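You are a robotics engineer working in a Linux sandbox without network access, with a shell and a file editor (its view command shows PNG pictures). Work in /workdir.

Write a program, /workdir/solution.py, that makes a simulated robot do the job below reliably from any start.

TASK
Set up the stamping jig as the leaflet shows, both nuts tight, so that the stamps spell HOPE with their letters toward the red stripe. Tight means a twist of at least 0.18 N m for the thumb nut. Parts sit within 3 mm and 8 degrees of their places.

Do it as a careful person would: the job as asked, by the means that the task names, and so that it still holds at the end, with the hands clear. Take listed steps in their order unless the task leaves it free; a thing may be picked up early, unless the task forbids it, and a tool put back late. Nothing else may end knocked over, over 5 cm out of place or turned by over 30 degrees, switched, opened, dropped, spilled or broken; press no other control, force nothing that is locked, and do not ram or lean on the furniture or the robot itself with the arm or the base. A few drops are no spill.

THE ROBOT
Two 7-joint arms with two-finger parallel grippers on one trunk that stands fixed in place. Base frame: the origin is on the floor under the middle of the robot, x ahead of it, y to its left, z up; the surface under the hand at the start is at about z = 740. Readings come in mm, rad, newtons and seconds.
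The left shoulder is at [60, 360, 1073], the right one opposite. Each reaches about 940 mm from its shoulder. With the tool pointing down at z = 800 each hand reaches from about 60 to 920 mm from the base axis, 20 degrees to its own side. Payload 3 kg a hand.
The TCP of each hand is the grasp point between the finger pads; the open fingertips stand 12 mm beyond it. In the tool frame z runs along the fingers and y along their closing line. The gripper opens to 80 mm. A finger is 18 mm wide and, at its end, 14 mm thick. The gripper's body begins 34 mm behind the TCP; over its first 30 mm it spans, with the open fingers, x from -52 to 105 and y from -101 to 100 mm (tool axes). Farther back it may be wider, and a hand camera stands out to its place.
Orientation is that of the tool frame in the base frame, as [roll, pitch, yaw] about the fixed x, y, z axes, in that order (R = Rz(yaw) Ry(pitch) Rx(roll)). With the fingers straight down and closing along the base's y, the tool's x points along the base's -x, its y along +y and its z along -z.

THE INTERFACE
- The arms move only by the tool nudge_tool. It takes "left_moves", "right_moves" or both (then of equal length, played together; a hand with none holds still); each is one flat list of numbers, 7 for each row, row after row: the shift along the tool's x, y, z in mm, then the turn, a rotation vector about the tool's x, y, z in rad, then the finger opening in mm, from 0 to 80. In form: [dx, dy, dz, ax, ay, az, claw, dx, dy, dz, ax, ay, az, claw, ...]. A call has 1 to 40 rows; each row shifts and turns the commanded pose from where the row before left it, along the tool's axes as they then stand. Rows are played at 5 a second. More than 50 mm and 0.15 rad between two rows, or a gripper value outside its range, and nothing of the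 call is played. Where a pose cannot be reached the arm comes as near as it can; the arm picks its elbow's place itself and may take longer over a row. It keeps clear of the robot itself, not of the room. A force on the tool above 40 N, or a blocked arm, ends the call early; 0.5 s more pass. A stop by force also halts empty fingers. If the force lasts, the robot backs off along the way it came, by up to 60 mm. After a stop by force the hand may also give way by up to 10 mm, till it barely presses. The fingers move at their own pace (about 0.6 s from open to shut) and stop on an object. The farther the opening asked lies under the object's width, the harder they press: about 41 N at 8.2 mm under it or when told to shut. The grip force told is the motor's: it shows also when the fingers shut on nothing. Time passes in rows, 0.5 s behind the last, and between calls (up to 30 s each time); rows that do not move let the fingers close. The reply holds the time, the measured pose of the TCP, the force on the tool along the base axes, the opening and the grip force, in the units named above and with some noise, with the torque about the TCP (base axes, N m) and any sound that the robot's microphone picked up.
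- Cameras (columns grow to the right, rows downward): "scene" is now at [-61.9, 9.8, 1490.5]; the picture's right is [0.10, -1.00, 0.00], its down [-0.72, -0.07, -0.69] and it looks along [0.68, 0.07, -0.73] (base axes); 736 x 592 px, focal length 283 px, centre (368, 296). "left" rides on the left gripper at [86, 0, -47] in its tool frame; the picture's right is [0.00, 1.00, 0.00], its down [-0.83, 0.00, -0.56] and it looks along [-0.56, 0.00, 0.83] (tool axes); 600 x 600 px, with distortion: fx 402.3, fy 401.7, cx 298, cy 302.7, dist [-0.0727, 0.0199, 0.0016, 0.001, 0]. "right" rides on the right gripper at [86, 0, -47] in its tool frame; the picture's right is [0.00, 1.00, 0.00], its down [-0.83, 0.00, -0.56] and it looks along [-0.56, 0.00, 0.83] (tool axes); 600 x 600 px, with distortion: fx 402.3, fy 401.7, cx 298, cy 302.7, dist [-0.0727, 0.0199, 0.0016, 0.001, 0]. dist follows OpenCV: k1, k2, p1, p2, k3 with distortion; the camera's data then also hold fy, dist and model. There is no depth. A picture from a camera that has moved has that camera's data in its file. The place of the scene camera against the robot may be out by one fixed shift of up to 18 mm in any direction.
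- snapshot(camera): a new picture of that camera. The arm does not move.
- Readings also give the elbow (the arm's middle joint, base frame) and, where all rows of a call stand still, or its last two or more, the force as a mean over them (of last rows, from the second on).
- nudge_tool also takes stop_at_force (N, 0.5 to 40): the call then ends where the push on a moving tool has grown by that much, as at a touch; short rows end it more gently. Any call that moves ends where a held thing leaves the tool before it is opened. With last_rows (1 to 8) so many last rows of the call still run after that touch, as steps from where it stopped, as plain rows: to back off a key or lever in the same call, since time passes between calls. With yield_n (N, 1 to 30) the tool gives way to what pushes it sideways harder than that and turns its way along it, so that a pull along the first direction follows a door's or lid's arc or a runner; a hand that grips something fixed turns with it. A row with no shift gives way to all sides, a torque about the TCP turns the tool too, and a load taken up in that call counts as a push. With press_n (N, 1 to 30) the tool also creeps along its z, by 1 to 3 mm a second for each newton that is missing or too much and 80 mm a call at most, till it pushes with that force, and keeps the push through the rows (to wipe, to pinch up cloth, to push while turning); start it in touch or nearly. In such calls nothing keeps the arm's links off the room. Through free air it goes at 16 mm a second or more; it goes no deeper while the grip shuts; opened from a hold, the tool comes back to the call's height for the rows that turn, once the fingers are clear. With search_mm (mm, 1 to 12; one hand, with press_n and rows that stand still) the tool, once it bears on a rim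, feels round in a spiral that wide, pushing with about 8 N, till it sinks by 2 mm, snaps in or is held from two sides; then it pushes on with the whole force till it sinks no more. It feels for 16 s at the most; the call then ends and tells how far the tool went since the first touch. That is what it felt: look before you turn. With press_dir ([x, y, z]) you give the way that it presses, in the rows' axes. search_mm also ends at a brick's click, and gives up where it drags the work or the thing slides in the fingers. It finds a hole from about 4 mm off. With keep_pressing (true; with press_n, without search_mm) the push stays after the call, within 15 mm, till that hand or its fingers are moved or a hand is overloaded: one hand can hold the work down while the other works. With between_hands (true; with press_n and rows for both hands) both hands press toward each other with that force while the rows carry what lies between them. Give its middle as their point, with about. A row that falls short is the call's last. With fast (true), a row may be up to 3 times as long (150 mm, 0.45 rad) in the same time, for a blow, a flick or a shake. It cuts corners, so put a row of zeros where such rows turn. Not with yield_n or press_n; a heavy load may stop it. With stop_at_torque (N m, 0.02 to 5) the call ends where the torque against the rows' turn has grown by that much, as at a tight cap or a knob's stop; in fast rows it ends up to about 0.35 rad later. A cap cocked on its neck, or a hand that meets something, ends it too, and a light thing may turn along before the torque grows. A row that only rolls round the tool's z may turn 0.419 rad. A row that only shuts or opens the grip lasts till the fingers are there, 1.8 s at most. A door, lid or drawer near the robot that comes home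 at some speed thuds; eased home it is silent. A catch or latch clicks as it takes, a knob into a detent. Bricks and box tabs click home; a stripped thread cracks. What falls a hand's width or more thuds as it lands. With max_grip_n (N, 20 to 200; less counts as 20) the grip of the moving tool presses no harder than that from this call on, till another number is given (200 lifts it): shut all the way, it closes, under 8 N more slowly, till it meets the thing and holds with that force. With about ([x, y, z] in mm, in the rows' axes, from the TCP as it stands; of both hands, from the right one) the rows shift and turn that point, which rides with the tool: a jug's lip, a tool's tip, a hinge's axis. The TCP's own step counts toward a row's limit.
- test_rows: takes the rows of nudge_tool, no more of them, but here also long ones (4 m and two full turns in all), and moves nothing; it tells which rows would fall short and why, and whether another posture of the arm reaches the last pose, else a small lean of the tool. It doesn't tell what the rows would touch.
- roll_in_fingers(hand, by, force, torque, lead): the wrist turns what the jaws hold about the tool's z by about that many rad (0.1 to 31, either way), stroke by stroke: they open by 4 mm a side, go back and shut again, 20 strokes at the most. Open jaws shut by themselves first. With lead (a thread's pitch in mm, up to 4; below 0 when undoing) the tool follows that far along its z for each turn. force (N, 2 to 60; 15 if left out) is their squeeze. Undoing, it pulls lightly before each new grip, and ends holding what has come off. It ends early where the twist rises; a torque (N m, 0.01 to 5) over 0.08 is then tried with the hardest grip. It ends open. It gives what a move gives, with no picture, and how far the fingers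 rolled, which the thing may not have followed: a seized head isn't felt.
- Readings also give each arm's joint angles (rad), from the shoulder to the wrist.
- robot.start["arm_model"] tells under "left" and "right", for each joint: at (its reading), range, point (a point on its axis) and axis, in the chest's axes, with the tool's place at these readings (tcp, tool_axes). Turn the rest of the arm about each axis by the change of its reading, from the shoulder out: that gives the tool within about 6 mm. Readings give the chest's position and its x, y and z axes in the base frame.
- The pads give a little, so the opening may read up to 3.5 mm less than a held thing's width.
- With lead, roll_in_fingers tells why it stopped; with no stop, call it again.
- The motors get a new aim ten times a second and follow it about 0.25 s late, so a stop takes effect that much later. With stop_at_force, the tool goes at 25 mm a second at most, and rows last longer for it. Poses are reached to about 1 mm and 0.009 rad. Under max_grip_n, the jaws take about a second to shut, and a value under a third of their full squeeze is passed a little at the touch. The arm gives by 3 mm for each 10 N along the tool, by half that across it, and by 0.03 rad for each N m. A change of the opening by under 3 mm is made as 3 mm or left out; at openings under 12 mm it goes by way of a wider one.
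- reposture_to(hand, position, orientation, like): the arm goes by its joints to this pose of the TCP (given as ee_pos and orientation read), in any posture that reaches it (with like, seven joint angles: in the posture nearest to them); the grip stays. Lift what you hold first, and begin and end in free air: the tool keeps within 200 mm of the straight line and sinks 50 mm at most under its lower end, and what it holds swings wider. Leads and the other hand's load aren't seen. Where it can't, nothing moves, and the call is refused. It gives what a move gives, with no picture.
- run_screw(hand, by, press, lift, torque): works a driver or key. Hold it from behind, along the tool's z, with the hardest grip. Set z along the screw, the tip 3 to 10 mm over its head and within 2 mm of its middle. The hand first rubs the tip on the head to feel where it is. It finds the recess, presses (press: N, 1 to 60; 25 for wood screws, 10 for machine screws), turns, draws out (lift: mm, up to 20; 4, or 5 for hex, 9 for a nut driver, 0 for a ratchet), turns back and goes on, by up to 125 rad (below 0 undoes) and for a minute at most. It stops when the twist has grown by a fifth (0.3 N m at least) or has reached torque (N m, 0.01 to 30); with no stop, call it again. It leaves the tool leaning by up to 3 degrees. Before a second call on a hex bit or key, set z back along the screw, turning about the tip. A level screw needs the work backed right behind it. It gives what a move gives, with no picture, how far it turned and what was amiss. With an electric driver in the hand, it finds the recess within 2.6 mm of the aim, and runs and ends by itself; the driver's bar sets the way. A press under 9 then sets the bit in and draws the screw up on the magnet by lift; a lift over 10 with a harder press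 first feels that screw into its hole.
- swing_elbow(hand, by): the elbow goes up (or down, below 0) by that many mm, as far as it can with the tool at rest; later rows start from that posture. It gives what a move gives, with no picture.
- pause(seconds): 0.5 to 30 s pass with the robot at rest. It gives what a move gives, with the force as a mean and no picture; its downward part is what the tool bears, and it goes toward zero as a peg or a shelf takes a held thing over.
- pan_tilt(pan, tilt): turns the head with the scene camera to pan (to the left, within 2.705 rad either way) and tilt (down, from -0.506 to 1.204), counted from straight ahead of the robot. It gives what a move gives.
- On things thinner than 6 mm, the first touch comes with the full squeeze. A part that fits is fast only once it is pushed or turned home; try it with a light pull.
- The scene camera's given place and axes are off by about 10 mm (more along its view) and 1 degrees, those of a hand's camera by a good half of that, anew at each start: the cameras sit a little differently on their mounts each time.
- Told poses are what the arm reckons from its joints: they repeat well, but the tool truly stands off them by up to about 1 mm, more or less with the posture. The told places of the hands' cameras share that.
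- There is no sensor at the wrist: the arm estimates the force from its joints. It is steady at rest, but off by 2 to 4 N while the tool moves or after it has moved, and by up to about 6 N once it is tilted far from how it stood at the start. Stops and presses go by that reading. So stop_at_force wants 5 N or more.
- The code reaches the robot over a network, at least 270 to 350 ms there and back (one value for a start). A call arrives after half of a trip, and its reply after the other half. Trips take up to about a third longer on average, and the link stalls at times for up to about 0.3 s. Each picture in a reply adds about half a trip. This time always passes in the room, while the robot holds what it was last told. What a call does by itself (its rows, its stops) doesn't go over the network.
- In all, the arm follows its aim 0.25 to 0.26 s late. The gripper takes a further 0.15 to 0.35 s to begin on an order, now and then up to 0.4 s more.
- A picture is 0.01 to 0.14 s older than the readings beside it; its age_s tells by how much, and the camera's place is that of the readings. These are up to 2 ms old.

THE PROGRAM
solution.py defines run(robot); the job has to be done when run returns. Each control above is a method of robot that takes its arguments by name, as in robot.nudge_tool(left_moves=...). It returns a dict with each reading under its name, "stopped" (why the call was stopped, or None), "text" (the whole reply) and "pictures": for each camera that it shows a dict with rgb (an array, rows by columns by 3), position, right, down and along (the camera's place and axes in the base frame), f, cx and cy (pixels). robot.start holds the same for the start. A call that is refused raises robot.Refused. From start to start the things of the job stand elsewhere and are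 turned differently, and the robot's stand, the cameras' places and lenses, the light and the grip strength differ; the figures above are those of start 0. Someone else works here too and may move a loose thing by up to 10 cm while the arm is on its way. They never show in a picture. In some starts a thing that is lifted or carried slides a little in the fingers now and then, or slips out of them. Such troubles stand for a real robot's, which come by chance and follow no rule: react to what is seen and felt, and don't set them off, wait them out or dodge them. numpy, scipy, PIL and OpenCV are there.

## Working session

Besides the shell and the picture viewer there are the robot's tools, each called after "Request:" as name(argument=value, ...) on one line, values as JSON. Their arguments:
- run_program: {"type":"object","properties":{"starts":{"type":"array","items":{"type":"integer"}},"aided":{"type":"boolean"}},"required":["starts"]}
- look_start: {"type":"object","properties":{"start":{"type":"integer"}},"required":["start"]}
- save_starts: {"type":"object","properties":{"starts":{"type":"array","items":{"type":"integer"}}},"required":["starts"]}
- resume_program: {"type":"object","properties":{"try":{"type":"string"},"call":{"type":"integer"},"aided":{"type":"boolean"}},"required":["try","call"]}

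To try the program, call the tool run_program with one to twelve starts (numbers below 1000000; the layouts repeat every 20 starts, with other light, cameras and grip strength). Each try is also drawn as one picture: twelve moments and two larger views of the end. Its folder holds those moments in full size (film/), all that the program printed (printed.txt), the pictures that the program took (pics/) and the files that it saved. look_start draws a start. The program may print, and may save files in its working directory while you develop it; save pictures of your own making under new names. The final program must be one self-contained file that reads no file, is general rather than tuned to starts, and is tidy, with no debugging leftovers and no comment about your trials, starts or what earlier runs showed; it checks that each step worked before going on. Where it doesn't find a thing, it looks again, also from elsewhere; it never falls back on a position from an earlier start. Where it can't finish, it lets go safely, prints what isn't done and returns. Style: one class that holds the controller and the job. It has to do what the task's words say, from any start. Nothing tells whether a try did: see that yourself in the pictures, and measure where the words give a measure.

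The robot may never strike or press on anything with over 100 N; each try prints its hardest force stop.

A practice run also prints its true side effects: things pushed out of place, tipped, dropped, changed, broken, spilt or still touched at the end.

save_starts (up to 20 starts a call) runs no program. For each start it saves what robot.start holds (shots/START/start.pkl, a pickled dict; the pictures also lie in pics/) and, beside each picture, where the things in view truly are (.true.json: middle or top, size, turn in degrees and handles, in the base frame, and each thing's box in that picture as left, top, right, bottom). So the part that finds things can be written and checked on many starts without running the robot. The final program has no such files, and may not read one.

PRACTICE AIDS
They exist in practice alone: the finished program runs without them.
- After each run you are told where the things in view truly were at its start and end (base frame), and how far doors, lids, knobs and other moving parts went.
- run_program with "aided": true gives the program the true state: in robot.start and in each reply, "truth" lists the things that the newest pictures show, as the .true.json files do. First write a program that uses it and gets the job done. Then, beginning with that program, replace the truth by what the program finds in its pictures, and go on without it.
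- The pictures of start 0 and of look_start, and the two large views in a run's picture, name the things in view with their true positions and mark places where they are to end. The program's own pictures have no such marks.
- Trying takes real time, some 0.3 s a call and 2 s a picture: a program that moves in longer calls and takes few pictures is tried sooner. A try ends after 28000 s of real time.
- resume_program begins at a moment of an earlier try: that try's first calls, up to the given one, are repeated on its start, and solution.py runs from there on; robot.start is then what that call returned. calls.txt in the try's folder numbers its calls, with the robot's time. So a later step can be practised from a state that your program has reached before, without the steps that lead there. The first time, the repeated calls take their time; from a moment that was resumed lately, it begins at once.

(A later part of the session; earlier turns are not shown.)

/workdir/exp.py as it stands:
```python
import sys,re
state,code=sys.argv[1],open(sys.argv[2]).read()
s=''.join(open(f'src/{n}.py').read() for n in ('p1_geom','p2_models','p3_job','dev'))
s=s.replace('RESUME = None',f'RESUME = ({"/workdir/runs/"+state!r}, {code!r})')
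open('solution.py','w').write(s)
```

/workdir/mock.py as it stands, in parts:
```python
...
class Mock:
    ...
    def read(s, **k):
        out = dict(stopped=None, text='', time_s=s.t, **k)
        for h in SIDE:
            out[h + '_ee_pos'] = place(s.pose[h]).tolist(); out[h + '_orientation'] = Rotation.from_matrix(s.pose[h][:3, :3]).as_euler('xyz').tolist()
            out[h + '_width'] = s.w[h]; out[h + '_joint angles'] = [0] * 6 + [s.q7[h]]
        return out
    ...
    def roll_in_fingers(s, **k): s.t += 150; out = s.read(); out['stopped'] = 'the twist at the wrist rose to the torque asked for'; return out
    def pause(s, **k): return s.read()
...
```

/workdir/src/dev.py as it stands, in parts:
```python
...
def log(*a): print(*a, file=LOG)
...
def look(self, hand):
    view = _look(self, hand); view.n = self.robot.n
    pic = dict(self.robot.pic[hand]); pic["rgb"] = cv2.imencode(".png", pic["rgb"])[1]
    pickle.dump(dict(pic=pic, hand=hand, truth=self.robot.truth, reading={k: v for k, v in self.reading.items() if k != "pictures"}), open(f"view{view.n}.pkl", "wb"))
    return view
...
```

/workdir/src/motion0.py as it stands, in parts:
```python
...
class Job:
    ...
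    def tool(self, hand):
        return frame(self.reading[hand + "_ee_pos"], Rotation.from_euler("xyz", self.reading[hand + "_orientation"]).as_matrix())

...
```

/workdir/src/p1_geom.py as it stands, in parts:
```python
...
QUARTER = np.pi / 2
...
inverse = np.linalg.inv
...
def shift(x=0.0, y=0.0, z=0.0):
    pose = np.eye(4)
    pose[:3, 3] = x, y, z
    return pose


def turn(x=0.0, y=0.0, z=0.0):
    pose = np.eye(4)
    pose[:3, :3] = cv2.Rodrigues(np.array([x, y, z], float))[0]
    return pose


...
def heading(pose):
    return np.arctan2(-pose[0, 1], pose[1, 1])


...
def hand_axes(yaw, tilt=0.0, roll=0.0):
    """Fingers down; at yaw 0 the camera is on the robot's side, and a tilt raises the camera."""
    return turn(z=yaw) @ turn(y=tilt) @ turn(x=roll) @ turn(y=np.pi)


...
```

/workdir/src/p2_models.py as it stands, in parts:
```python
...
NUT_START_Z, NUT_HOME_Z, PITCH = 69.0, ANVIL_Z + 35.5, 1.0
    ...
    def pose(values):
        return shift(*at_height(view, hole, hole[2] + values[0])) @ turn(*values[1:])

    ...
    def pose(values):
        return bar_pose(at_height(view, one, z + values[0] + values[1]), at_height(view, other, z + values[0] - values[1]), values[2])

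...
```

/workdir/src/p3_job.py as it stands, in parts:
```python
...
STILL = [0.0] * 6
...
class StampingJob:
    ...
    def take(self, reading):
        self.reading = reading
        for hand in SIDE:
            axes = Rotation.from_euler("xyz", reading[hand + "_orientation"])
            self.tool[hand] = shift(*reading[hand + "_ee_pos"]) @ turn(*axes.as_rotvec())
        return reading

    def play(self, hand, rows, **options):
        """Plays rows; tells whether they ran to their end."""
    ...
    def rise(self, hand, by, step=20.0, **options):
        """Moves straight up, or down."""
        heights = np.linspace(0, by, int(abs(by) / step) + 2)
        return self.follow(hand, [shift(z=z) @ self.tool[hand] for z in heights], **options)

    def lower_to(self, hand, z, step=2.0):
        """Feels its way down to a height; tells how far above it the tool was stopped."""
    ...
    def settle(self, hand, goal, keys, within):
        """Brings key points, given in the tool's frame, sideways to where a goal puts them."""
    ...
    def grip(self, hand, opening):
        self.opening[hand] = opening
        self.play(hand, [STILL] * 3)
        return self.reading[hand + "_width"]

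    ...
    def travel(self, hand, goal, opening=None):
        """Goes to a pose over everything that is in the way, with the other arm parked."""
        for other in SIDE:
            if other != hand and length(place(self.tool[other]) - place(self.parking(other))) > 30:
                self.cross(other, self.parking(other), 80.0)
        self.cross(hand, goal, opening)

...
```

Request:
resume_program(try="014_start21", call=130, aided=true)

```text
start 21: the program ran to its end; ended at 545 s after 29 calls; force stops 0; side effects: none; picture: runs/016_start21/film.png
truly, at the start (base frame, mm): brass name plate middle [562.0, 240.0, 760.0], turned -90.0 degrees; stamp guide middle [632.0, 240.0, 759.0], turned -90.0 degrees; blue letter stamp middle [652.0, -155.0, 785.0], turned -90.0 degrees; yellow letter stamp middle [652.0, -75.0, 785.0], turned -90.0 degrees; green letter stamp middle [652.0, -195.0, 785.0], turned -90.0 degrees; orange letter stamp middle [652.0, -115.0, 785.0], turned -90.0 degrees; thumb nut middle [696.0, -147.0, 756.0], turned 71.0 degrees; thumb nut middle [599.0, -166.0, 756.0], turned 28.0 degrees; wax tin middle [562.0, -560.0, 748.0], turned -90.0 degrees; pendant box middle [472.0, -560.0, 749.0], turned -86.0 degrees; stamping jig middle [587.0, 50.0, 777.0], turned -90.0 degrees; teal mailer left inner wall middle [382.0, -586.0, 741.0], turned to -0.0 degrees (shut 90.0, open 0.0); brown job board middle [617.0, 50.0, 755.0], turned -90.0 degrees; teal mailer left lid wing middle [537.0, -664.0, 741.0], turned to 0.0 degrees (shut 90.0, open 0.0); teal mailer left back ear middle [459.0, -653.0, 741.0], turned to 0.0 degrees (shut 90.0, open 0.0); teal mailer left wall top middle [382.0, -615.0, 741.0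], turned to -0.0 degrees (shut 90.0, open 0.0)
truly, at the end (base frame, mm): brass name plate middle [587.0, 49.0, 778.0], turned -90.0 degrees; stamp guide middle [587.0, 50.0, 788.0], turned -90.0 degrees; blue letter stamp middle [652.0, -155.0, 785.0], turned -90.0 degrees; yellow letter stamp middle [652.0, -75.0, 785.0], turned -90.0 degrees; green letter stamp middle [652.0, -195.0, 785.0], turned -90.0 degrees; orange letter stamp middle [652.0, -115.0, 785.0], turned -90.0 degrees; thumb nut middle [587.0, -10.0, 805.0], turned 158.0 degrees; thumb nut middle [599.0, -166.0, 756.0], turned 28.0 degrees; stamping jig middle [587.0, 50.0, 777.0], turned -90.0 degrees; brown job board middle [617.0, 50.0, 755.0], turned -90.0 degrees; stamping jig leaflet middle [862.0, 46.0, 873.0], turned -89.0 degrees
truly, parts that move: teal mailer left inner wall turns from 90 (shut) to 0 (open) degrees: -0 at the start, -0 to -0 on the way, -0 at the end; teal mailer left lid wing turns from 90 (shut) to 0 (open) degrees: 0 at the start, 0 to 0 on the way, 0 at the end; teal mailer left back ear turns from 90 (shut) to 0 (open) degrees: 0 at the start, 0 to 0 on the way, 0 at the end; teal mailer left wall top turns from 90 (shut) to 0 (open) degrees: -0 at the start, -0 to -0 on the way, -0 at the end
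```

```bash
cd /workdir && grep "roll_\|TRUTH\|^the\|^it\|rolled" runs/016_start21/log.txt | cut -c1-330 | sed 's/.hand.: .right., //; s/rows0//'
```

```text
        #119 t433.2 roll_ r  {'by': 3, 'force': 60, 'torque': 0.3, 'lead': 1.0} p[588.4, -9.3, 813.6] F[-0.6, 3.0, 0.9] T[-0.34, -0.05, 0.13] w38.9/0.2 q7 1.063  {'fingers rolled': 3.002, 'strokes': 5}
fingers rolled: 3.002
TRUTH [([588.0, -10.0, 805.0], 161.0, 0), ([599.0, -166.0, 756.0], 28.0, 0), ([587.0, 50.0, 777.0], -90.0, 0)]
        #124 t459.3 roll_ r  {'by': 3, 'force': 60, 'torque': 0.4, 'lead': 1.0} p[587.0, -11.1, 813.3] F[-1.8, 2.1, 0.2] T[-0.28, -0.13, 0.14] w39.4/0.1 q7 1.838  {'fingers rolled': 3.002, 'strokes': 3}
TRUTH [([587.0, -10.0, 805.0], 160.0, 0), ([599.0, -166.0, 756.0], 28.0, 0), ([587.0, 50.0, 777.0], -90.0, 0)]
        #128 t477.4 roll_ r  {'by': 3, 'force': 60, 'torque': 0.5, 'lead': 1.0} p[587.0, -10.3, 813.0] F[-0.6, 1.1, -0.3] T[-0.23, -0.17, 0.06] w39.4/0.1 q7 1.864  {'fingers rolled': 3.002, 'strokes': 2}
TRUTH [([587.0, -10.0, 805.0], 160.0, 0), ([599.0, -166.0, 756.0], 28.0, 0), ([587.0, 50.0, 777.0], -90.0, 0)]
        #132 t494.8 roll_ r  {'by': 3, 'force': 60, 'torque': 0.7, 'lead': 1.0} p[587.2, -11.1, 812.9] F[-0.4, 1.5, 1.0] T[-0.28, 0.02, 0.1] w39.4/0.0 q7 1.859  {'fingers rolled': 3.002, 'strokes': 2}
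TRUTH [([587.0, -10.0, 805.0], 159.0, 0), ([599.0, -166.0, 756.0], 28.0, 0), ([587.0, 50.0, 777.0], -90.0, 0)]
        #136 t511.2 roll_ r  {'by': 3, 'force': 60, 'torque': 1.0, 'lead': 1.0} p[587.0, -11.7, 812.4] F[-0.6, 1.5, -0.2] T[-0.31, -0.03, 0.06] w39.6/0.1 q7 1.866  {'fingers rolled': 3.002, 'strokes': 2}
TRUTH [([587.0, -10.0, 805.0], 159.0, 0), ([599.0, -166.0, 756.0], 28.0, 0), ([587.0, 50.0, 777.0], -90.0, 0)]
        #140 t527.2 roll_ r  {'by': 3, 'force': 60, 'torque': 1.5, 'lead': 1.0} p[586.7, -10.6, 811.2] F[0.2, 0.7, 0.7] T[-0.2, 0.04, 0.23] w39.6/0.0 q7 1.869  {'fingers rolled': 3.002, 'strokes': 2}
TRUTH [([587.0, -10.0, 805.0], 158.0, 0), ([599.0, -166.0, 756.0], 28.0, 0), ([587.0, 50.0, 777.0], -90.0, 0)]
        #144 t544.0 roll_ r  {'by': 3, 'force': 60, 'torque': 2.5, 'lead': 1.0} p[585.6, -9.4, 813.3] F[-0.6, 3.5, -0.1] T[-0.47, -0.05, 0.23] w39.4/0.2 q7 1.873  {'fingers rolled': 3.002, 'strokes': 2}
fingers rolled: 3.002
TRUTH [([587.0, -10.0, 805.0], 158.0, 0), ([599.0, -166.0, 756.0], 28.0, 0), ([587.0, 50.0, 777.0], -90.0, 0)]
```

```bash
cd /workdir && cat > x2.txt <<'E'
job.take(job.robot.pause(seconds=0.5))
hand='right'; nut=[p for p in job.parts if p.kind=='nut' and p.seated][0]
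def yaw():
    job.robot.snapshot(camera=hand); return [t["yaw"] for t in job.robot.truth if "nut" in t["name"]][0]
def stroke(name,step,n,every=1):
    out=[]
    for k in range(n):
        job.play(hand,[[0,0,0,0,0,step]]*every+[STILL]*2); r=job.reading
        out.append(f"{np.degrees(heading(job.tool[hand])):.0f}:{r['right_wrist_torque'][2]}"+(f"/{yaw():.0f}" if name!='free' else ''))
    log("RES",name,f"w{r['right_width']} f{r['right_finger_force']}",' '.join(out))
for dz in (1.5,-3):
    around = job.jig @ shift(0,nut.pose[1,3],NUT_HOME_Z+dz) @ hand_axes(QUARTER)
    job.grip(hand,44.); job.settle(hand,around,np.zeros((1,3)),.5)
    stroke('free',0.05,3); stroke('free',-0.05,3)
    job.grip(hand,0.)
    stroke('tighten',0.04,8)
stroke('undo',-0.03,10)
stroke('tighten',0.03,14)
E
python exp.py 014_start21/state116_tighten.pkl x2.txt
```

```text
(no output)
```

Request:
resume_program(try="014_start21", call=130, aided=true)

```text
start 21: the program ran to its end; ended at 515 s after 106 calls; force stops 0; side effects: stamp guide is still touched; picture: runs/017_start21/film.png
truly, at the start (base frame, mm): brass name plate middle [562.0, 240.0, 760.0], turned -90.0 degrees; stamp guide middle [632.0, 240.0, 759.0], turned -90.0 degrees; blue letter stamp middle [652.0, -155.0, 785.0], turned -90.0 degrees; yellow letter stamp middle [652.0, -75.0, 785.0], turned -90.0 degrees; green letter stamp middle [652.0, -195.0, 785.0], turned -90.0 degrees; orange letter stamp middle [652.0, -115.0, 785.0], turned -90.0 degrees; thumb nut middle [696.0, -147.0, 756.0], turned 71.0 degrees; thumb nut middle [599.0, -166.0, 756.0], turned 28.0 degrees; wax tin middle [562.0, -560.0, 748.0], turned -90.0 degrees; pendant box middle [472.0, -560.0, 749.0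], turned -86.0 degrees; stamping jig middle [587.0, 50.0, 777.0], turned -90.0 degrees; teal mailer left inner wall middle [382.0, -586.0, 741.0], turned to -0.0 degrees (shut 90.0, open 0.0); brown job board middle [617.0, 50.0, 755.0], turned -90.0 degrees; teal mailer left lid wing middle [537.0, -664.0, 741.0], turned to 0.0 degrees (shut 90.0, open 0.0); teal mailer left back ear middle [459.0, -653.0, 741.0], turned to 0.0 degrees (shut 90.0, open 0.0); teal mailer left wall top middle [382.0, -615.0, 741.0], turned to -0.0 degrees (shut 90.0, open 0.0)
truly, at the end (base frame, mm): brass name plate middle [588.0, 50.0, 778.0], turned -91.0 degrees; stamp guide middle [588.0, 51.0, 788.0], turned -90.0 degrees; blue letter stamp middle [652.0, -154.0, 785.0], turned -90.0 degrees; yellow letter stamp middle [652.0, -74.0, 785.0], turned -90.0 degrees; green letter stamp middle [652.0, -194.0, 785.0], turned -90.0 degrees; thumb nut middle [588.0, -9.0, 805.0], turned 161.0 degrees; thumb nut middle [599.0, -165.0, 756.0], turned 28.0 degrees; stamping jig middle [588.0, 51.0, 777.0], turned -90.0 degrees; brown job board middle [617.0, 51.0, 755.0], turned -90.0 degrees; stamping jig leaflet middle [862.0, 46.0, 873.0], turned -89.0 degrees
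truly, parts that move: teal mailer left inner wall turns from 90 (shut) to 0 (open) degrees: -0 at the start, -0 to -0 on the way, -0 at the end; teal mailer left lid wing turns from 90 (shut) to 0 (open) degrees: 0 at the start, 0 to 0 on the way, 0 at the end; teal mailer left back ear turns from 90 (shut) to 0 (open) degrees: 0 at the start, 0 to 0 on the way, 0 at the end; teal mailer left wall top turns from 90 (shut) to 0 (open) degrees: -0 at the start, -0 to -0 on the way, -0 at the end
```

```bash
cd /workdir && grep "RES\|Trace" runs/017_start21/log.txt | cut -c1-400
```

```text
RES free w43.8 f0.1 88:0.2 85:0.13 82:0.13
RES free w43.8 f0.0 84:0.12 87:0.12 90:0.11
RES tighten w25.3 f22.8 88:0.26/162 86:0.28/162 84:0.36/162 82:0.21/162 79:0.25/161 77:0.14/161 75:0.2/161 73:0.26/161
RES free w44.2 f0.2 87:0.08 84:0.02 82:0.04
RES free w44.2 f0.1 84:0.12 87:0.06 90:0.06
RES tighten w30.8 f23.1 89:0.55/161 87:0.66/161 84:0.72/161 82:0.77/161 80:0.84/161 77:0.48/161 75:0.66/161 73:0.59/161
RES undo w26.0 f22.5 74:0.34/161 76:0.45/161 78:0.49/161 79:0.42/161 81:0.4/161 83:0.36/161 84:0.32/161 86:0.4/161 88:0.23/161 89:0.16/161
RES tighten w31.9 f22.7 88:0.59/161 87:0.76/161 85:0.74/161 83:0.85/161 82:0.75/161 80:0.6/161 78:0.69/161 76:0.57/161 74:0.56/161 73:0.69/161 71:0.7/161 69:0.76/161 68:0.68/161 66:0.64/161
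```

```bash
cd /workdir && for d in runs/01[0-4]*; do echo -n "$d: "; grep -o " w\(2[3-7]\|1[01]\)\.[0-9]/[0-9.]*" $d/log.txt | awk -F/ '{w=substr($1,3); k=(w>20)?"a":"b"; if($2>5){s[k]+=$2;n[k]++; if($2>m[k])m[k]=$2}} END{for(k in s) printf "%s mean %.1f max %.1f  ",k,s[k]/n[k],m[k]; print ""}'; done; grep -h "roll_" runs/01[0-4]*/log.txt | grep -o "q7 [-0-9.]* [a-z].*" | cut -d' ' -f3- | cut -c1-100| sed 's/{.*//' | sort | uniq -c
```

```text
runs/010_start0: 
runs/010_start1: 
runs/010_start13: 
runs/010_start3: 
runs/010_start4: 
runs/010_start8: 
runs/011_start1: 
runs/011_start13: 
runs/011_start16: 
runs/011_start3: 
runs/012_start1: a mean 29.0 max 29.5  
runs/012_start3: a mean 28.0 max 28.5  
runs/012_start6: a mean 35.0 max 35.8  
runs/012_start7: a mean 22.0 max 22.6  
runs/013_start1: a mean 29.0 max 29.6  
runs/013_start3: a mean 28.0 max 28.7  b mean 28.0 max 28.8  
runs/013_start6: a mean 35.1 max 35.5  
runs/013_start7: a mean 22.0 max 22.8  
runs/014_start21: a mean 23.0 max 23.7  
runs/014_start22: a mean 31.0 max 31.5  b mean 30.9 max 31.6  
runs/014_start23: a mean 43.1 max 43.8  b mean 43.0 max 43.7  
runs/014_start25: a mean 42.0 max 42.4  b mean 42.0 max 42.6  
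runs/014_start26: a mean 43.0 max 43.6  
runs/014_start27: a mean 23.9 max 24.9  b mean 24.0 max 24.5  
runs/014_start34: a mean 34.0 max 34.5  b mean 34.1 max 34.7  
runs/014_start37: a mean 23.0 max 23.8  
      1 it turns too hard, or the strokes slip, at about 0.29 N m 
     19 the twist at the wrist rose to the torque asked for 
```

```bash
cd /workdir && grep -n "roll_\|TRUTH" runs/014_start23/log.txt | cut -c1-330 | sed 's/{.hand.*lead.: 1.0}//' | head -8; ls runs/014_start23 | grep tighten; cat > x1.txt <<'E'
job.take(job.robot.pause(seconds=0.5))
hand='right'; nut=[p for p in job.parts if p.kind=='nut' and p.seated][0]
around = job.jig @ shift(0,nut.pose[1,3],NUT_HOME_Z+1.5) @ hand_axes(QUARTER)
def yaw():
    job.robot.snapshot(camera=hand); return [t["yaw"] for t in job.robot.truth if "nut" in t["name"]][0]
def stroke(name,step,n,every=1):
    out=[]
    for k in range(n):
        job.play(hand,[[0,0,0,0,0,step]]*every+[STILL]*2); r=job.reading
        out.append(f"{np.degrees(heading(job.tool[hand])):.0f}:{r['right_wrist_torque'][2]}"+(f"/{yaw():.0f}" if name!='free' else ''))
    log("RES",name,f"w{r['right_width']} f{r['right_finger_force']}",' '.join(out))
def ready(): job.grip(hand,44.); job.settle(hand,around,np.zeros((1,3)),.5)
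ready(); stroke('free',0.05,3); stroke('free',-0.05,3); job.grip(hand,0.); stroke('undo',-0.02,14); stroke('tighten',0.02,24)
for tq in (0.3,0.4,0.6,1.0,2.5):
    ready(); r=job.take(job.robot.roll_in_fingers(hand=hand,by=3,force=60,torque=tq,lead=1.0)); log("RES",tq,r['stopped'],r['fingers rolled'],r.get('sound'),yaw())
ready(); stroke('free',0.05,3); stroke('free',-0.05,3); job.grip(hand,0.); stroke('undo',-0.02,14); job.grip(hand,44.)
E
```

```text
261:        #135 t340.3 roll_ r rows0  p[637.9, -10.6, 816.9] F[-0.1, -0.9, -1.4] T[0.04, -0.21, 0.12] w39.0/0.1 q7 1.976  {'fingers rolled': 18.85, 'strokes': 7}
262:TRUTH [([560.0, 175.0, 756.0], -107.0, 0), ([638.0, -10.0, 808.0], 116.0, 0)]
270:        #140 t424.8 roll_ r rows0  p[637.2, -10.2, 813.2] F[1.6, -0.6, -1.2] T[0.03, -0.03, 0.21] w39.6/0.0 q7 -0.829 the twist at the wrist rose to the torque asked for {'fingers rolled': 16.319, 'strokes': 8}
271:TRUTH [([560.0, 175.0, 756.0], -107.0, 0), ([637.0, -10.0, 805.0], -105.0, 0)]
343:        #173 t544.0 roll_ r rows0  p[638.0, 109.8, 815.7] F[1.2, 0.0, -0.3] T[-0.1, 0.03, 0.11] w39.0/0.1 q7 1.836  {'fingers rolled': 18.5, 'strokes': 7}
344:TRUTH [([638.0, 110.0, 808.0], 134.0, 0), ([637.0, -10.0, 805.0], -105.0, 0)]
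352:        #178 t628.0 roll_ r rows0  p[636.6, 109.6, 814.1] F[0.6, 1.9, -0.4] T[-0.09, -0.13, -0.06] w38.4/0.1 q7 -0.555 the twist at the wrist rose to the torque asked for {'fingers rolled': 16.755, 'strokes': 8}
353:TRUTH [([637.0, 110.0, 805.0], -116.0, 0), ([637.0, -10.0, 805.0], -105.0, 0)]
state130_tighten.pkl
state169_tighten.pkl
```

```bash
cd /workdir && sed -i "s/job.grip(hand,0.); stroke('undo',-0.02,14); stroke('tighten',0.02,24)/job.grip(hand,0.); stroke('tighten',0.02,12); stroke('undo',-0.02,20); stroke('tighten',0.02,24)/" x1.txt && python exp.py 014_start23/state130_tighten.pkl x1.txt
```

```text
(no output)
```

Request:
resume_program(try="014_start23", call=140, aided=true)

```text
start 23: the program ran to its end; ended at 697 s after 186 calls; force stops 0; side effects: none; picture: runs/018_start23/film.png
truly, at the start (base frame, mm): brass name plate middle [612.0, 240.0, 760.0], turned -90.0 degrees; stamp guide middle [682.0, 240.0, 759.0], turned -90.0 degrees; blue letter stamp middle [702.0, -155.0, 785.0], turned -90.0 degrees; yellow letter stamp middle [702.0, -75.0, 785.0], turned -90.0 degrees; green letter stamp middle [702.0, -195.0, 785.0], turned -90.0 degrees; orange letter stamp middle [702.0, -115.0, 785.0], turned -90.0 degrees; thumb nut middle [560.0, 175.0, 756.0], turned -107.0 degrees; thumb nut middle [595.0, -137.0, 756.0], turned -144.0 degrees; stamping jig middle [637.0, 50.0, 777.0], turned -90.0 degrees; brown job board middle [667.0, 50.0, 755.0], turned -90.0 degrees; wax tin middle [612.0, -560.0, 748.0], turned -90.0 degrees; pendant box middle [522.0, -560.0, 749.0], turned -86.0 degrees
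truly, at the end (base frame, mm): brass name plate middle [638.0, 49.0, 778.0], turned -90.0 degrees; stamp guide middle [638.0, 49.0, 788.0], turned -90.0 degrees; blue letter stamp middle [702.0, -155.0, 785.0], turned -90.0 degrees; yellow letter stamp middle [702.0, -75.0, 785.0], turned -90.0 degrees; green letter stamp middle [702.0, -195.0, 785.0], turned -90.0 degrees; orange letter stamp middle [702.0, -115.0, 785.0], turned -90.0 degrees; thumb nut middle [560.0, 175.0, 756.0], turned -107.0 degrees; thumb nut middle [637.0, -10.0, 805.0], turned -118.0 degrees; stamping jig middle [638.0, 50.0, 777.0], turned -90.0 degrees; brown job board middle [667.0, 50.0, 755.0], turned -90.0 degrees; stamping jig leaflet middle [914.0, 103.0, 873.0], turned -90.0 degrees
truly, parts that move: teal mailer left inner wall turns from 90 (shut) to 0 (open) degrees: -0 at the start, -0 to -0 on the way, -0 at the end; teal mailer left wall top turns from 90 (shut) to 0 (open) degrees: -0 at the start, -0 to -0 on the way, -0 at the end; teal mailer left outer wall turns from 90 (shut) to 0 (open) degrees: -0 at the start, -0 to -0 on the way, -0 at the end; teal mailer left front ear turns from 90 (shut) to 0 (open) degrees: -0 at the start, -0 to -0 on the way, -0 at the end; teal mailer left back ear turns from 90 (shut) to 0 (open) degrees: 0 at the start, 0 to 0 on the way, 0 at the end; teal mailer left lid wing turns from 90 (shut) to 0 (open) degrees: 0 at the start, 0 to 0 on the way, 0 at the end
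```

```bash
cd /workdir && grep "RES\|Trace" runs/018_start23/log.txt | cut -c1-500
```

```text
RES free w44.4 f0.0 88:0.12 85:0.07 82:0.05
RES free w44.4 f0.0 85:0.18 87:0.25 90:0.14
RES tighten w24.6 f43.1 90:0.34/-107 88:0.43/-107 87:0.42/-107 86:0.37/-107 85:0.41/-107 84:0.44/-107 83:0.46/-107 82:0.42/-107 81:0.39/-107 80:0.4/-107 78:0.45/-107 77:0.54/-107
RES undo w24.6 f42.8 78:0.16/-107 79:0.05/-107 80:0.09/-107 81:0.05/-107 82:0.05/-107 83:0.1/-107 84:-0.01/-107 85:-0.04/-107 86:0.02/-107 88:-0.02/-107 89:0.02/-107 90:0.05/-107 91:0.02/-107 92:0.16/-107 93:0.14/-107 95:0.07/-107 96:0.12/-107 97:0.1/-107 98:0.14/-107 99:0.17/-107
RES tighten w24.6 f43.3 99:0.36/-107 97:0.36/-107 97:0.44/-107 95:0.37/-107 94:0.51/-107 93:0.39/-107 92:0.39/-107 91:0.28/-107 90:0.34/-107 88:0.27/-107 87:0.26/-107 86:0.34/-107 85:0.32/-107 84:0.31/-107 83:0.35/-107 82:0.37/-107 81:0.39/-107 80:0.44/-107 78:0.5/-107 77:0.52/-107 76:0.47/-107 75:0.51/-107 74:0.39/-107 73:0.46/-107
RES 0.3 the twist at the wrist rose to the torque asked for 0.017 None -107.0
RES 0.4 the twist at the wrist rose to the torque asked for 0.017 None -107.0
RES 0.6 None 3.002 None -107.0
RES 1.0 None 3.002 None -107.0
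RES 2.5 None 3.002 None -107.0
RES free w43.8 f0.1 87:0.12 85:0.18 82:0.07
RES free w43.8 f0.0 84:0.22 88:0.21 90:0.04
RES undo w24.6 f42.9 91:-0.11/-107 92:-0.15/-107 93:-0.05/-107 95:-0.06/-107 96:-0.03/-107 97:0.03/-107 98:0.01/-107 99:0.04/-107 100:0.06/-107 102:0.15/-107 103:0.04/-107 104:-0.02/-107 105:-0.04/-107 106:-0.09/-107
```

```bash
cd /workdir && cat > x1.txt <<'E'
job.take(job.robot.pause(seconds=0.5))
hand='right'; nut=[p for p in job.parts if p.kind=='nut' and p.seated][0]
around = job.jig @ shift(0,nut.pose[1,3],NUT_HOME_Z+1.5) @ hand_axes(QUARTER)
def yaw():
    job.robot.snapshot(camera=hand); return max([(t["centre"][2],t["yaw"]) for t in job.robot.truth if "nut" in t["name"]])[1]
def stroke(name,step,n,every=1):
    out=[]
    for k in range(n):
        job.play(hand,[[0,0,0,0,0,step]]*every); r=job.reading
        out.append(f"{np.degrees(heading(job.tool[hand])):.0f}:{r['right_wrist_torque'][2]}"+(f"/{yaw():.0f}" if name!='free' else ''))
    log("RES",name,f"w{r['right_width']} f{r['right_finger_force']}",' '.join(out))
def ready(): job.grip(hand,44.); job.settle(hand,around,np.zeros((1,3)),.5)
ready(); r=job.take(job.robot.roll_in_fingers(hand=hand,by=14.5,force=60,torque=.3,lead=1.0)); log("RES",r['stopped'],r['fingers rolled'],yaw())
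ready(); job.grip(hand,0.); stroke('tighten',0.14,8); ready(); job.grip(hand,0.);  stroke('tighten',0.06,26)
for tq in (0.3,0.6,0.6,0.6):
    ready(); r=job.take(job.robot.roll_in_fingers(hand=hand,by=2,force=60,torque=tq,lead=1.0)); log("RES",tq,r['stopped'],r['fingers rolled'],r.get('sound'),yaw())
ready(); job.grip(hand,0.); stroke('undo',-0.06,10); job.grip(hand,44.)
E
python exp.py 014_start23/state130_tighten.pkl x1.txt
```

```text
(no output)
```

Request:
resume_program(try="014_start23", call=135, aided=true)

```text
start 23: the program ran to its end; ended at 576 s after 126 calls; force stops 0; side effects: none; picture: runs/019_start23/film.png
truly, at the start (base frame, mm): brass name plate middle [612.0, 240.0, 760.0], turned -90.0 degrees; stamp guide middle [682.0, 240.0, 759.0], turned -90.0 degrees; blue letter stamp middle [702.0, -155.0, 785.0], turned -90.0 degrees; yellow letter stamp middle [702.0, -75.0, 785.0], turned -90.0 degrees; green letter stamp middle [702.0, -195.0, 785.0], turned -90.0 degrees; orange letter stamp middle [702.0, -115.0, 785.0], turned -90.0 degrees; thumb nut middle [560.0, 175.0, 756.0], turned -107.0 degrees; thumb nut middle [595.0, -137.0, 756.0], turned -144.0 degrees; stamping jig middle [637.0, 50.0, 777.0], turned -90.0 degrees; brown job board middle [667.0, 50.0, 755.0], turned -90.0 degrees; wax tin middle [612.0, -560.0, 748.0], turned -90.0 degrees; pendant box middle [522.0, -560.0, 749.0], turned -86.0 degrees
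truly, at the end (base frame, mm): brass name plate middle [638.0, 49.0, 778.0], turned -90.0 degrees; stamp guide middle [638.0, 49.0, 788.0], turned -90.0 degrees; blue letter stamp middle [702.0, -155.0, 785.0], turned -90.0 degrees; yellow letter stamp middle [702.0, -75.0, 785.0], turned -90.0 degrees; green letter stamp middle [702.0, -195.0, 785.0], turned -90.0 degrees; orange letter stamp middle [702.0, -115.0, 785.0], turned -90.0 degrees; thumb nut middle [560.0, 175.0, 756.0], turned -107.0 degrees; thumb nut middle [637.0, -11.0, 805.0], turned -104.0 degrees; stamping jig middle [638.0, 49.0, 777.0], turned -90.0 degrees; brown job board middle [667.0, 50.0, 755.0], turned -90.0 degrees; stamping jig leaflet middle [914.0, 103.0, 873.0], turned -90.0 degrees
truly, parts that move: teal mailer left inner wall turns from 90 (shut) to 0 (open) degrees: -0 at the start, -0 to -0 on the way, -0 at the end; teal mailer left wall top turns from 90 (shut) to 0 (open) degrees: -0 at the start, -0 to -0 on the way, -0 at the end; teal mailer left outer wall turns from 90 (shut) to 0 (open) degrees: -0 at the start, -0 to -0 on the way, -0 at the end; teal mailer left front ear turns from 90 (shut) to 0 (open) degrees: -0 at the start, -0 to -0 on the way, -0 at the end; teal mailer left back ear turns from 90 (shut) to 0 (open) degrees: 0 at the start, 0 to 0 on the way, 0 at the end; teal mailer left lid wing turns from 90 (shut) to 0 (open) degrees: 0 at the start, 0 to 0 on the way, 0 at the end
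```

```bash
cd /workdir && grep "RES\|Trace" runs/019_start23/log.txt | cut -c1-500
```

```text
RES None 14.504 2.0
RES tighten w24.9 f43.2 83:0.19/-5 75:0.0/-13 66:0.02/-21 59:0.06/-29 50:0.1/-37 42:0.16/-45 34:0.09/-53 26:0.16/-61
RES tighten w24.9 f42.9 87:0.03/-65 84:0.12/-68 80:0.1/-72 77:0.12/-75 73:0.29/-79 70:0.22/-82 67:0.17/-85 63:0.06/-89 60:0.26/-92 56:0.12/-96 53:0.23/-99 50:0.3/-102 46:0.25/-105 43:0.26/-106 39:0.33/-106 36:0.17/-106 32:0.16/-106 29:0.36/-106 26:0.36/-108 22:0.37/-110 19:0.45/-113 16:0.56/-115 12:0.5/-115 9:0.37/-115 5:0.4/-116 1:0.28/-116
RES 0.3 the twist at the wrist rose to the torque asked for 0.035 None -116.0
RES 0.6 None 2.007 None -118.0
RES 0.6 None 2.007 None -119.0
RES 0.6 None 2.007 None -120.0
RES undo w24.6 f43.0 93:-0.2/-120 97:0.11/-119 100:0.14/-119 104:0.11/-119 107:-0.21/-119 110:-0.25/-118 114:-0.31/-115 117:-0.31/-111 121:-0.12/-108 124:-0.1/-104
```

```bash
cd /workdir && python - <<'E'
s=open('x1.txt').read()
s=s[:s.index('ready(); r=job.take')]+'''ready(); r=job.take(job.robot.roll_in_fingers(hand=hand,by=15.3,force=60,torque=.3,lead=1.0)); log("RES",r['stopped'],r['fingers rolled'],yaw())
ready(); job.grip(hand,0.);  stroke('tighten',0.06,32)
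for tq in (0.6,0.6):
    ready(); r=job.take(job.robot.roll_in_fingers(hand=hand,by=2,force=60,torque=tq,lead=1.0)); log("RES",tq,r['stopped'],r['fingers rolled'],r.get('sound'),yaw())
for step,n,fast in [(.14,12,False),(.14,12,False),(.4,5,False),(.4,5,False),(.44,5,True),(1.2,2,True)]:
    ready(); job.grip(hand,0.)
    try: job.play(hand,[[0,0,0,0,0,step]]*n,**({'fast':True} if fast else {}))
    except robot.Refused as e: log("RES refused",e)
    log("RES",step,fast,job.reading['stopped'],np.degrees(heading(job.tool[hand])).round(),yaw())
ready(); job.grip(hand,0.); stroke('undo',-0.06,12); job.grip(hand,44.)
'''
open('x1.txt','w').write(s)
E
python exp.py 014_start21/state116_tighten.pkl x1.txt
```

```text
(no output)
```

Request:
resume_program(try="014_start21", call=120, aided=true)

```text
start 21: the program ran to its end; ended at 542 s after 145 calls; force stops 0; side effects: none; picture: runs/020_start21/film.png
truly, at the start (base frame, mm): brass name plate middle [562.0, 240.0, 760.0], turned -90.0 degrees; stamp guide middle [632.0, 240.0, 759.0], turned -90.0 degrees; blue letter stamp middle [652.0, -155.0, 785.0], turned -90.0 degrees; yellow letter stamp middle [652.0, -75.0, 785.0], turned -90.0 degrees; green letter stamp middle [652.0, -195.0, 785.0], turned -90.0 degrees; orange letter stamp middle [652.0, -115.0, 785.0], turned -90.0 degrees; thumb nut middle [696.0, -147.0, 756.0], turned 71.0 degrees; thumb nut middle [599.0, -166.0, 756.0], turned 28.0 degrees; wax tin middle [562.0, -560.0, 748.0], turned -90.0 degrees; pendant box middle [472.0, -560.0, 749.0], turned -86.0 degrees; stamping jig middle [587.0, 50.0, 777.0], turned -90.0 degrees; teal mailer left inner wall middle [382.0, -586.0, 741.0], turned to -0.0 degrees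 (shut 90.0, open 0.0); brown job board middle [617.0, 50.0, 755.0], turned -90.0 degrees; teal mailer left lid wing middle [537.0, -664.0, 741.0], turned to 0.0 degrees (shut 90.0, open 0.0); teal mailer left back ear middle [459.0, -653.0, 741.0], turned to 0.0 degrees (shut 90.0, open 0.0); teal mailer left wall top middle [382.0, -615.0, 741.0], turned to -0.0 degrees (shut 90.0, open 0.0)
truly, at the end (base frame, mm): brass name plate middle [588.0, 49.0, 778.0], turned -90.0 degrees; stamp guide middle [587.0, 51.0, 788.0], turned -90.0 degrees; blue letter stamp middle [652.0, -154.0, 785.0], turned -90.0 degrees; yellow letter stamp middle [652.0, -74.0, 785.0], turned -90.0 degrees; green letter stamp middle [652.0, -194.0, 785.0], turned -90.0 degrees; orange letter stamp middle [652.0, -114.0, 785.0], turned -90.0 degrees; thumb nut middle [588.0, -10.0, 805.0], turned 163.0 degrees; thumb nut middle [599.0, -165.0, 756.0], turned 28.0 degrees; stamping jig middle [588.0, 50.0, 777.0], turned -90.0 degrees; brown job board middle [617.0, 51.0, 755.0], turned -90.0 degrees; stamping jig leaflet middle [862.0, 46.0, 873.0], turned -89.0 degrees
truly, parts that move: teal mailer left inner wall turns from 90 (shut) to 0 (open) degrees: -0 at the start, -0 to -0 on the way, -0 at the end; teal mailer left lid wing turns from 90 (shut) to 0 (open) degrees: 0 at the start, 0 to 0 on the way, 0 at the end; teal mailer left back ear turns from 90 (shut) to 0 (open) degrees: 0 at the start, 0 to 0 on the way, 0 at the end; teal mailer left wall top turns from 90 (shut) to 0 (open) degrees: -0 at the start, -0 to -0 on the way, -0 at the end; teal mailer left outer wall turns from 90 (shut) to 0 (open) degrees: -0 at the start, -0 to -0 on the way, -0 at the end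; teal mailer left front ear turns from 90 (shut) to 0 (open) degrees: -0 at the start, -0 to -0 on the way, -0 at the end
```

```bash
cd /workdir && grep "RES\|Trace" runs/020_start21/log.txt | cut -c1-600
```

```text
RES None 15.307 -140.0
RES tighten w25.3 f22.5 87:0.03/-144 84:0.06/-147 80:0.06/-151 77:0.08/-154 73:0.1/-157 70:0.08/-161 66:0.04/-164 63:0.16/-167 59:0.15/-168 56:0.21/-172 52:0.17/-175 49:0.09/-178 46:0.08/179 42:0.23/176 39:0.14/173 36:0.34/171 32:0.38/169 29:0.42/166 25:0.41/166 22:0.26/166 18:0.19/165 15:0.18/165 11:0.19/165 8:0.22/165 4:0.11/165 1:0.28/165 -2:0.42/165 -5:0.39/165 -9:0.36/165 -13:0.25/164 -16:0.27/164 -20:0.15/164
RES 0.6 None 2.007 None 164.0
RES 0.6 None 2.007 None 163.0
RES 0.14 False None -5.0 163.0
RES 0.14 False None -6.0 162.0
RES 0.4 False None -24.0 161.0
RES 0.4 False None -24.0 161.0
RES 0.44 True None -36.0 160.0
RES refused row 1 steps farther than a row can; nothing moved
RES 1.2 True None 90.0 160.0
RES undo w25.3 f23.4 93:-0.26/161 97:-0.2/161 100:0.06/161 104:0.03/161 107:0.04/162 111:0.08/162 114:0.2/162 117:-0.02/162 121:-0.09/162 124:0.02/162 128:-0.05/163 131:0.12/163
```

```bash
cd /workdir && sed -n 49,53p runs/014_start21/calls.txt; cat > x2.txt <<'E'
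job.take(job.robot.pause(seconds=0.5))
hand='left'; P=job.held
def tr(tag):
    job.look(hand); log("RES",tag,f"w{job.reading['left_width']} z{job.tool[hand][2,3]:.1f} F{job.reading['left_force']}",[(t["centre"],t["yaw"],t["tilt"]) for t in job.robot.truth if "plate" in t["name"]])
spot=job.jig@shift(-55,190,1.5)
job.travel(hand,shift(z=25)@spot@inverse(P.grip)); job.lower_to(hand,(spot@inverse(P.grip))[2,3]); job.held=None; job.grip(hand,44.); tr('put')
for press,tilt,back in [(0,0,0.3),(0,0,0),(6,0,0),(0,0.3,0)]:
    t=[t for t in job.robot.truth if "plate" in t["name"]][0]
    pose=shift(*t['centre'][:2],job.jig[2,3])@turn(z=np.radians(t['yaw']+90))
    tool=pose@hand_axes(-QUARTER,tilt)@shift(z=-12)
    job.settle(hand,shift(z=12)@tool,np.zeros((1,3)),.5)
    job.rise(hand,-16,1.0,stop_at_force=6); tr('touch')
    if back: job.rise(hand,1.5)
    if press: job.play(hand,[STILL]*6,press_n=press)
    job.grip(hand,0.); tr('shut')
    job.rise(hand,10,2.); tr('lift')
    job.grip(hand,44.); tr('open')
E
python exp.py 014_start21/state51_insert.pkl x2.txt
```

```text
49 105.9 s nudge_tool
50 107.2 s nudge_tool
51 107.5 s snapshot
52 110.7 s nudge_tool
53 111.1 s snapshot
```

Request:
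resume_program(try="014_start21", call=51, aided=true)

```text
start 21: the program ran to its end; ended at 183 s after 52 calls; force stops 1, the hardest at 40 N; side effects: none; picture: runs/021_start21/film.png
truly, at the start (base frame, mm): brass name plate middle [562.0, 240.0, 760.0], turned -90.0 degrees; stamp guide middle [632.0, 240.0, 759.0], turned -90.0 degrees; blue letter stamp middle [652.0, -155.0, 785.0], turned -90.0 degrees; yellow letter stamp middle [652.0, -75.0, 785.0], turned -90.0 degrees; green letter stamp middle [652.0, -195.0, 785.0], turned -90.0 degrees; orange letter stamp middle [652.0, -115.0, 785.0], turned -90.0 degrees; thumb nut middle [696.0, -147.0, 756.0], turned 71.0 degrees; thumb nut middle [599.0, -166.0, 756.0], turned 28.0 degrees; wax tin middle [562.0, -560.0, 748.0], turned -90.0 degrees; pendant box middle [472.0, -560.0, 749.0], turned -86.0 degrees; stamping jig middle [587.0, 50.0, 777.0], turned -90.0 degrees; teal mailer left inner wall middle [382.0, -586.0, 741.0], turned to -0.0 degrees (shut 90.0, open 0.0); brown job board middle [617.0, 50.0, 755.0], turned -90.0 degrees; teal mailer left lid wing middle [537.0, -664.0, 741.0], turned to 0.0 degrees (shut 90.0, open 0.0); teal mailer left back ear middle [459.0, -653.0, 741.0], turned to 0.0 degrees (shut 90.0, open 0.0); teal mailer left wall top middle [382.0, -615.0, 741.0], turned to -0.0 degrees (shut 90.0, open 0.0)
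truly, at the end (base frame, mm): brass name plate middle [533.0, 241.0, 750.0], turned -90.0 degrees; stamp guide middle [634.0, 240.0, 759.0], turned -90.0 degrees; blue letter stamp middle [652.0, -155.0, 785.0], turned -90.0 degrees; yellow letter stamp middle [653.0, -75.0, 785.0], turned -90.0 degrees; green letter stamp middle [652.0, -195.0, 785.0], turned -90.0 degrees; orange letter stamp middle [653.0, -115.0, 785.0], turned -90.0 degrees; thumb nut middle [697.0, -147.0, 756.0], turned 71.0 degrees; thumb nut middle [599.0, -166.0, 756.0], turned 28.0 degrees; stamping jig middle [588.0, 50.0, 777.0], turned -90.0 degrees; brown job board middle [618.0, 50.0, 755.0], turned -90.0 degrees; pendant box middle [472.0, -560.0, 749.0], turned -86.0 degrees; teal mailer left inner wall middle [382.0, -586.0, 741.0], turned to -0.0 degrees (shut 90.0, open 0.0); wax tin middle [562.0, -560.0, 748.0], turned -90.0 degrees; teal mailer left wall top middle [382.0, -615.0, 741.0], turned to -0.0 degrees (shut 90.0, open 0.0); stamping jig leaflet middle [862.0, 46.0, 873.0], turned -89.0 degrees; teal mailer left outer wall middle [382.0, -645.0, 741.0], turned to -0.0 degrees (shut 90.0, open 0.0)
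truly, parts that move: teal mailer left inner wall turns from 90 (shut) to 0 (open) degrees: -0 at the start, -0 to -0 on the way, -0 at the end; teal mailer left lid wing turns from 90 (shut) to 0 (open) degrees: 0 at the start, 0 to 0 on the way, 0 at the end; teal mailer left back ear turns from 90 (shut) to 0 (open) degrees: 0 at the start, 0 to 0 on the way, 0 at the end; teal mailer left wall top turns from 90 (shut) to 0 (open) degrees: -0 at the start, -0 to -0 on the way, -0 at the end; teal mailer left outer wall turns from 90 (shut) to 0 (open) degrees: -0 at the start, -0 to -0 on the way, -0 at the end; teal mailer left front ear turns from 90 (shut) to 0 (open) degrees: -0 at the start, -0 to -0 on the way, -0 at the end
```

```bash
cd /workdir && grep -A12 "Trace" runs/021_start21/log.txt; grep "RES" runs/021_start21/log.txt | cut -c1-200
```

```text
RES put w44.2 z761.1 F[-0.9, -1.3, 1.2] [([531.0, 240.0, 750.0], -90.0, 0)]
RES touch w44.2 z761.3 F[1.1, -1.3, 1.1] [([531.0, 240.0, 750.0], -90.0, 0)]
RES shut w0.0 z762.6 F[1.1, -1.7, 0.7] [([532.0, 240.0, 750.0], -90.0, 0)]
RES lift w0.0 z773.0 F[0.0, -1.0, 0.2] [([532.0, 240.0, 750.0], -90.0, 0)]
RES open w43.8 z773.0 F[0.2, -0.8, 0.1] [([532.0, 240.0, 750.0], -90.0, 0)]
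RES touch w43.8 z761.2 F[0.3, -1.0, 2.0] [([532.0, 240.0, 750.0], -90.0, 0)]
RES shut w25.1 z761.3 F[0.1, -1.3, 1.5] [([532.0, 240.0, 750.0], -90.0, 0)]
RES lift w25.1 z771.2 F[0.2, -1.2, 0.0] [([532.0, 241.0, 760.0], -90.0, 0)]
RES open w44.0 z771.2 F[0.1, -1.2, 0.4] [([532.0, 241.0, 750.0], -90.0, 0)]
RES touch w44.0 z761.0 F[-0.1, -0.6, 0.7] [([532.0, 241.0, 750.0], -90.0, 0)]
RES shut w37.2 z761.2 F[-1.1, -1.1, 0.6] [([533.0, 241.0, 750.0], -90.0, 0)]
RES lift w0.0 z771.1 F[0.0, -0.3, 0.2] [([533.0, 241.0, 750.0], -90.0, 0)]
RES open w43.8 z771.1 F[-0.1, -0.2, 0.3] [([533.0, 241.0, 750.0], -90.0, 0)]
RES touch w43.8 z763.1 F[1.1, -2.4, 0.9] [([533.0, 241.0, 750.0], -90.0, 0)]
RES shut w25.1 z763.2 F[1.0, -2.1, 0.7] [([533.0, 241.0, 750.0], -90.0, 0)]
RES lift w25.1 z773.4 F[0.4, -2.4, 0.3] [([533.0, 241.0, 760.0], -90.0, 0)]
RES open w44.0 z773.3 F[0.3, -2.4, 1.0] [([533.0, 241.0, 750.0], -90.0, 0)]
```

```bash
cd /workdir && grep -B3 -A1 "40 N\|above 40\|too high\|overload" runs/021_start21/log.txt | cut -c1-260 | head -20; grep -n "q7 [-0-9.]* [a-z]" runs/021_start21/log.txt | cut -c1-260 | head
```

```text
        #84 t158.3 nudge l rows17 {'stop_at_force': 6} p[532.3, 240.9, 761.2] F[-0.1, -0.6, 0.7] T[0.09, -0.14, 0.1] w44.0/0.1 q7 -0.843 stopped in row 17 (left hand): the force on the tool changed by as muc 
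RES touch w44.0 z761.0 F[-0.1, -0.6, 0.7] [([532.0, 241.0, 750.0], -90.0, 0)]
        #86 t160.8 nudge l rows6 {'press_n': 6} p[532.7, 241.0, 761.0] F[-0.7, 0.1, 6.2] T[0.05, -0.13, 0.16] w44.2/0.7 q7 -0.845  
        #87 t161.9 nudge l rows3  p[531.9, 241.2, 761.3] F[-1.1, -1.1, 0.6] T[0.11, -0.24, 0.01] w37.2/3.2 q7 -0.852 stopped in row 1 (left hand): the force on the tool passed its limit a {'stops so far': '1, the hardest at 40 N'}
RES shut w37.2 z761.2 F[-1.1, -1.1, 0.6] [([533.0, 241.0, 750.0], -90.0, 0)]
        #89 t164.6 nudge l rows6  p[532.7, 241.0, 771.2] F[0.0, -0.3, 0.2] T[0.21, -0.14, 0.08] w0.0/17.9 q7 -0.871  {'stops so far': '1, the hardest at 40 N'}
RES lift w0.0 z771.1 F[0.0, -0.3, 0.2] [([533.0, 241.0, 750.0], -90.0, 0)]
        #91 t166.9 nudge l rows3  p[532.8, 241.0, 771.1] F[-0.1, -0.2, 0.3] T[0.2, -0.14, 0.08] w43.8/0.1 q7 -0.871  {'stops so far': '1, the hardest at 40 N'}
RES open w43.8 z771.1 F[-0.1, -0.2, 0.3] [([533.0, 241.0, 750.0], -90.0, 0)]
> settle(left,<[533.  237.5 772.1] yaw-90.0 lean17.2>,[[0. 0. 0.]],0.50) #92
        #93 t169.1 nudge l rows4  p[533.8, 237.5, 773.4] F[0.9, -0.4, 1.3] T[-0.05, -0.12, 0.08] w43.8/0.0 q7 -0.602  {'stops so far': '1, the hardest at 40 N'}
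        #94 t170.3 nudge l rows2  p[532.3, 237.2, 771.6] F[0.7, -0.4, 1.1] T[0.05, 0.16, 0.28] w43.8/0.1 q7 -0.604  {'stops so far': '1, the hardest at 40 N'}
        #95 t171.5 nudge l rows2  p[533.1, 237.4, 771.8] F[1.2, -0.5, 0.8] T[0.1, 0.09, 0.19] w43.8/0.0 q7 -0.6  {'stops so far': '1, the hardest at 40 N'}
< settle   cpu0.0
        #96 t175.0 nudge l rows17 {'stop_at_force': 6} p[533.4, 237.8, 763.4] F[1.1, -2.4, 0.9] T[0.26, -0.14, 0.2] w43.8/0.1 q7 -0.586 stopped in row 13 (left hand): the force on the tool changed by as muc {'stops so far': '1, the hardest at 40 N'}
RES touch w43.8 z763.1 F[1.1, -2.4, 0.9] [([533.0, 241.0, 750.0], -90.0, 0)]
        #98 t177.4 nudge l rows3  p[532.8, 237.6, 763.2] F[1.0, -2.1, 0.7] T[0.25, 0.03, 0.19] w25.1/22.6 q7 -0.585  {'stops so far': '1, the hardest at 40 N'}
RES shut w25.1 z763.2 F[1.0, -2.1, 0.7] [([533.0, 241.0, 750.0], -90.0, 0)]
        #100 t180.0 nudge l rows6  p[533.1, 237.4, 773.6] F[0.4, -2.4, 0.3] T[0.25, -0.06, 0.11] w25.1/22.9 q7 -0.604  {'stops so far': '1, the hardest at 40 N'}
RES lift w25.1 z773.4 F[0.4, -2.4, 0.3] [([533.0, 241.0, 760.0], -90.0, 0)]
4:        #54 t114.1 nudge l rows13 {'stop_at_force': 6} p[531.6, 240.4, 761.0] F[-1.2, -1.1, 0.8] T[0.1, -0.31, 0.12] w25.3/23.5 q7 -0.846 stopped in row 13 (left hand): the force on the tool changed by as muc 
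5:        #55 t115.5 nudge l rows3 {'stop_at_force': 6} p[531.6, 240.5, 761.0] F[-1.1, -0.7, 1.1] T[0.02, -0.33, 0.12] w25.3/22.9 q7 -0.846 stopped in row 3 (left hand): the force on the tool changed by as much 
15:        #62 t126.8 nudge l rows17 {'stop_at_force': 6} p[531.2, 240.1, 761.2] F[1.1, -1.3, 1.1] T[0.23, -0.1, 0.1] w44.2/0.0 q7 -0.843 stopped in row 16 (left hand): the force on the tool changed by as muc 
29:        #74 t143.8 nudge l rows17 {'stop_at_force': 6} p[531.9, 239.0, 761.1] F[0.3, -1.0, 2.0] T[0.18, -0.22, 0.2] w43.8/0.2 q7 -0.838 stopped in row 16 (left hand): the force on the tool changed by as muc 
41:        #84 t158.3 nudge l rows17 {'stop_at_force': 6} p[532.3, 240.9, 761.2] F[-0.1, -0.6, 0.7] T[0.09, -0.14, 0.1] w44.0/0.1 q7 -0.843 stopped in row 17 (left hand): the force on the tool changed by as muc 
44:        #87 t161.9 nudge l rows3  p[531.9, 241.2, 761.3] F[-1.1, -1.1, 0.6] T[0.11, -0.24, 0.01] w37.2/3.2 q7 -0.852 stopped in row 1 (left hand): the force on the tool passed its limit a {'stops so far': '1, the hardest at 40 N'}
55:        #96 t175.0 nudge l rows17 {'stop_at_force': 6} p[533.4, 237.8, 763.4] F[1.1, -2.4, 0.9] T[0.26, -0.14, 0.2] w43.8/0.1 q7 -0.586 stopped in row 13 (left hand): the force on the tool changed by as muc {'stops so far': '1, the hardest at 40 N'}
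```

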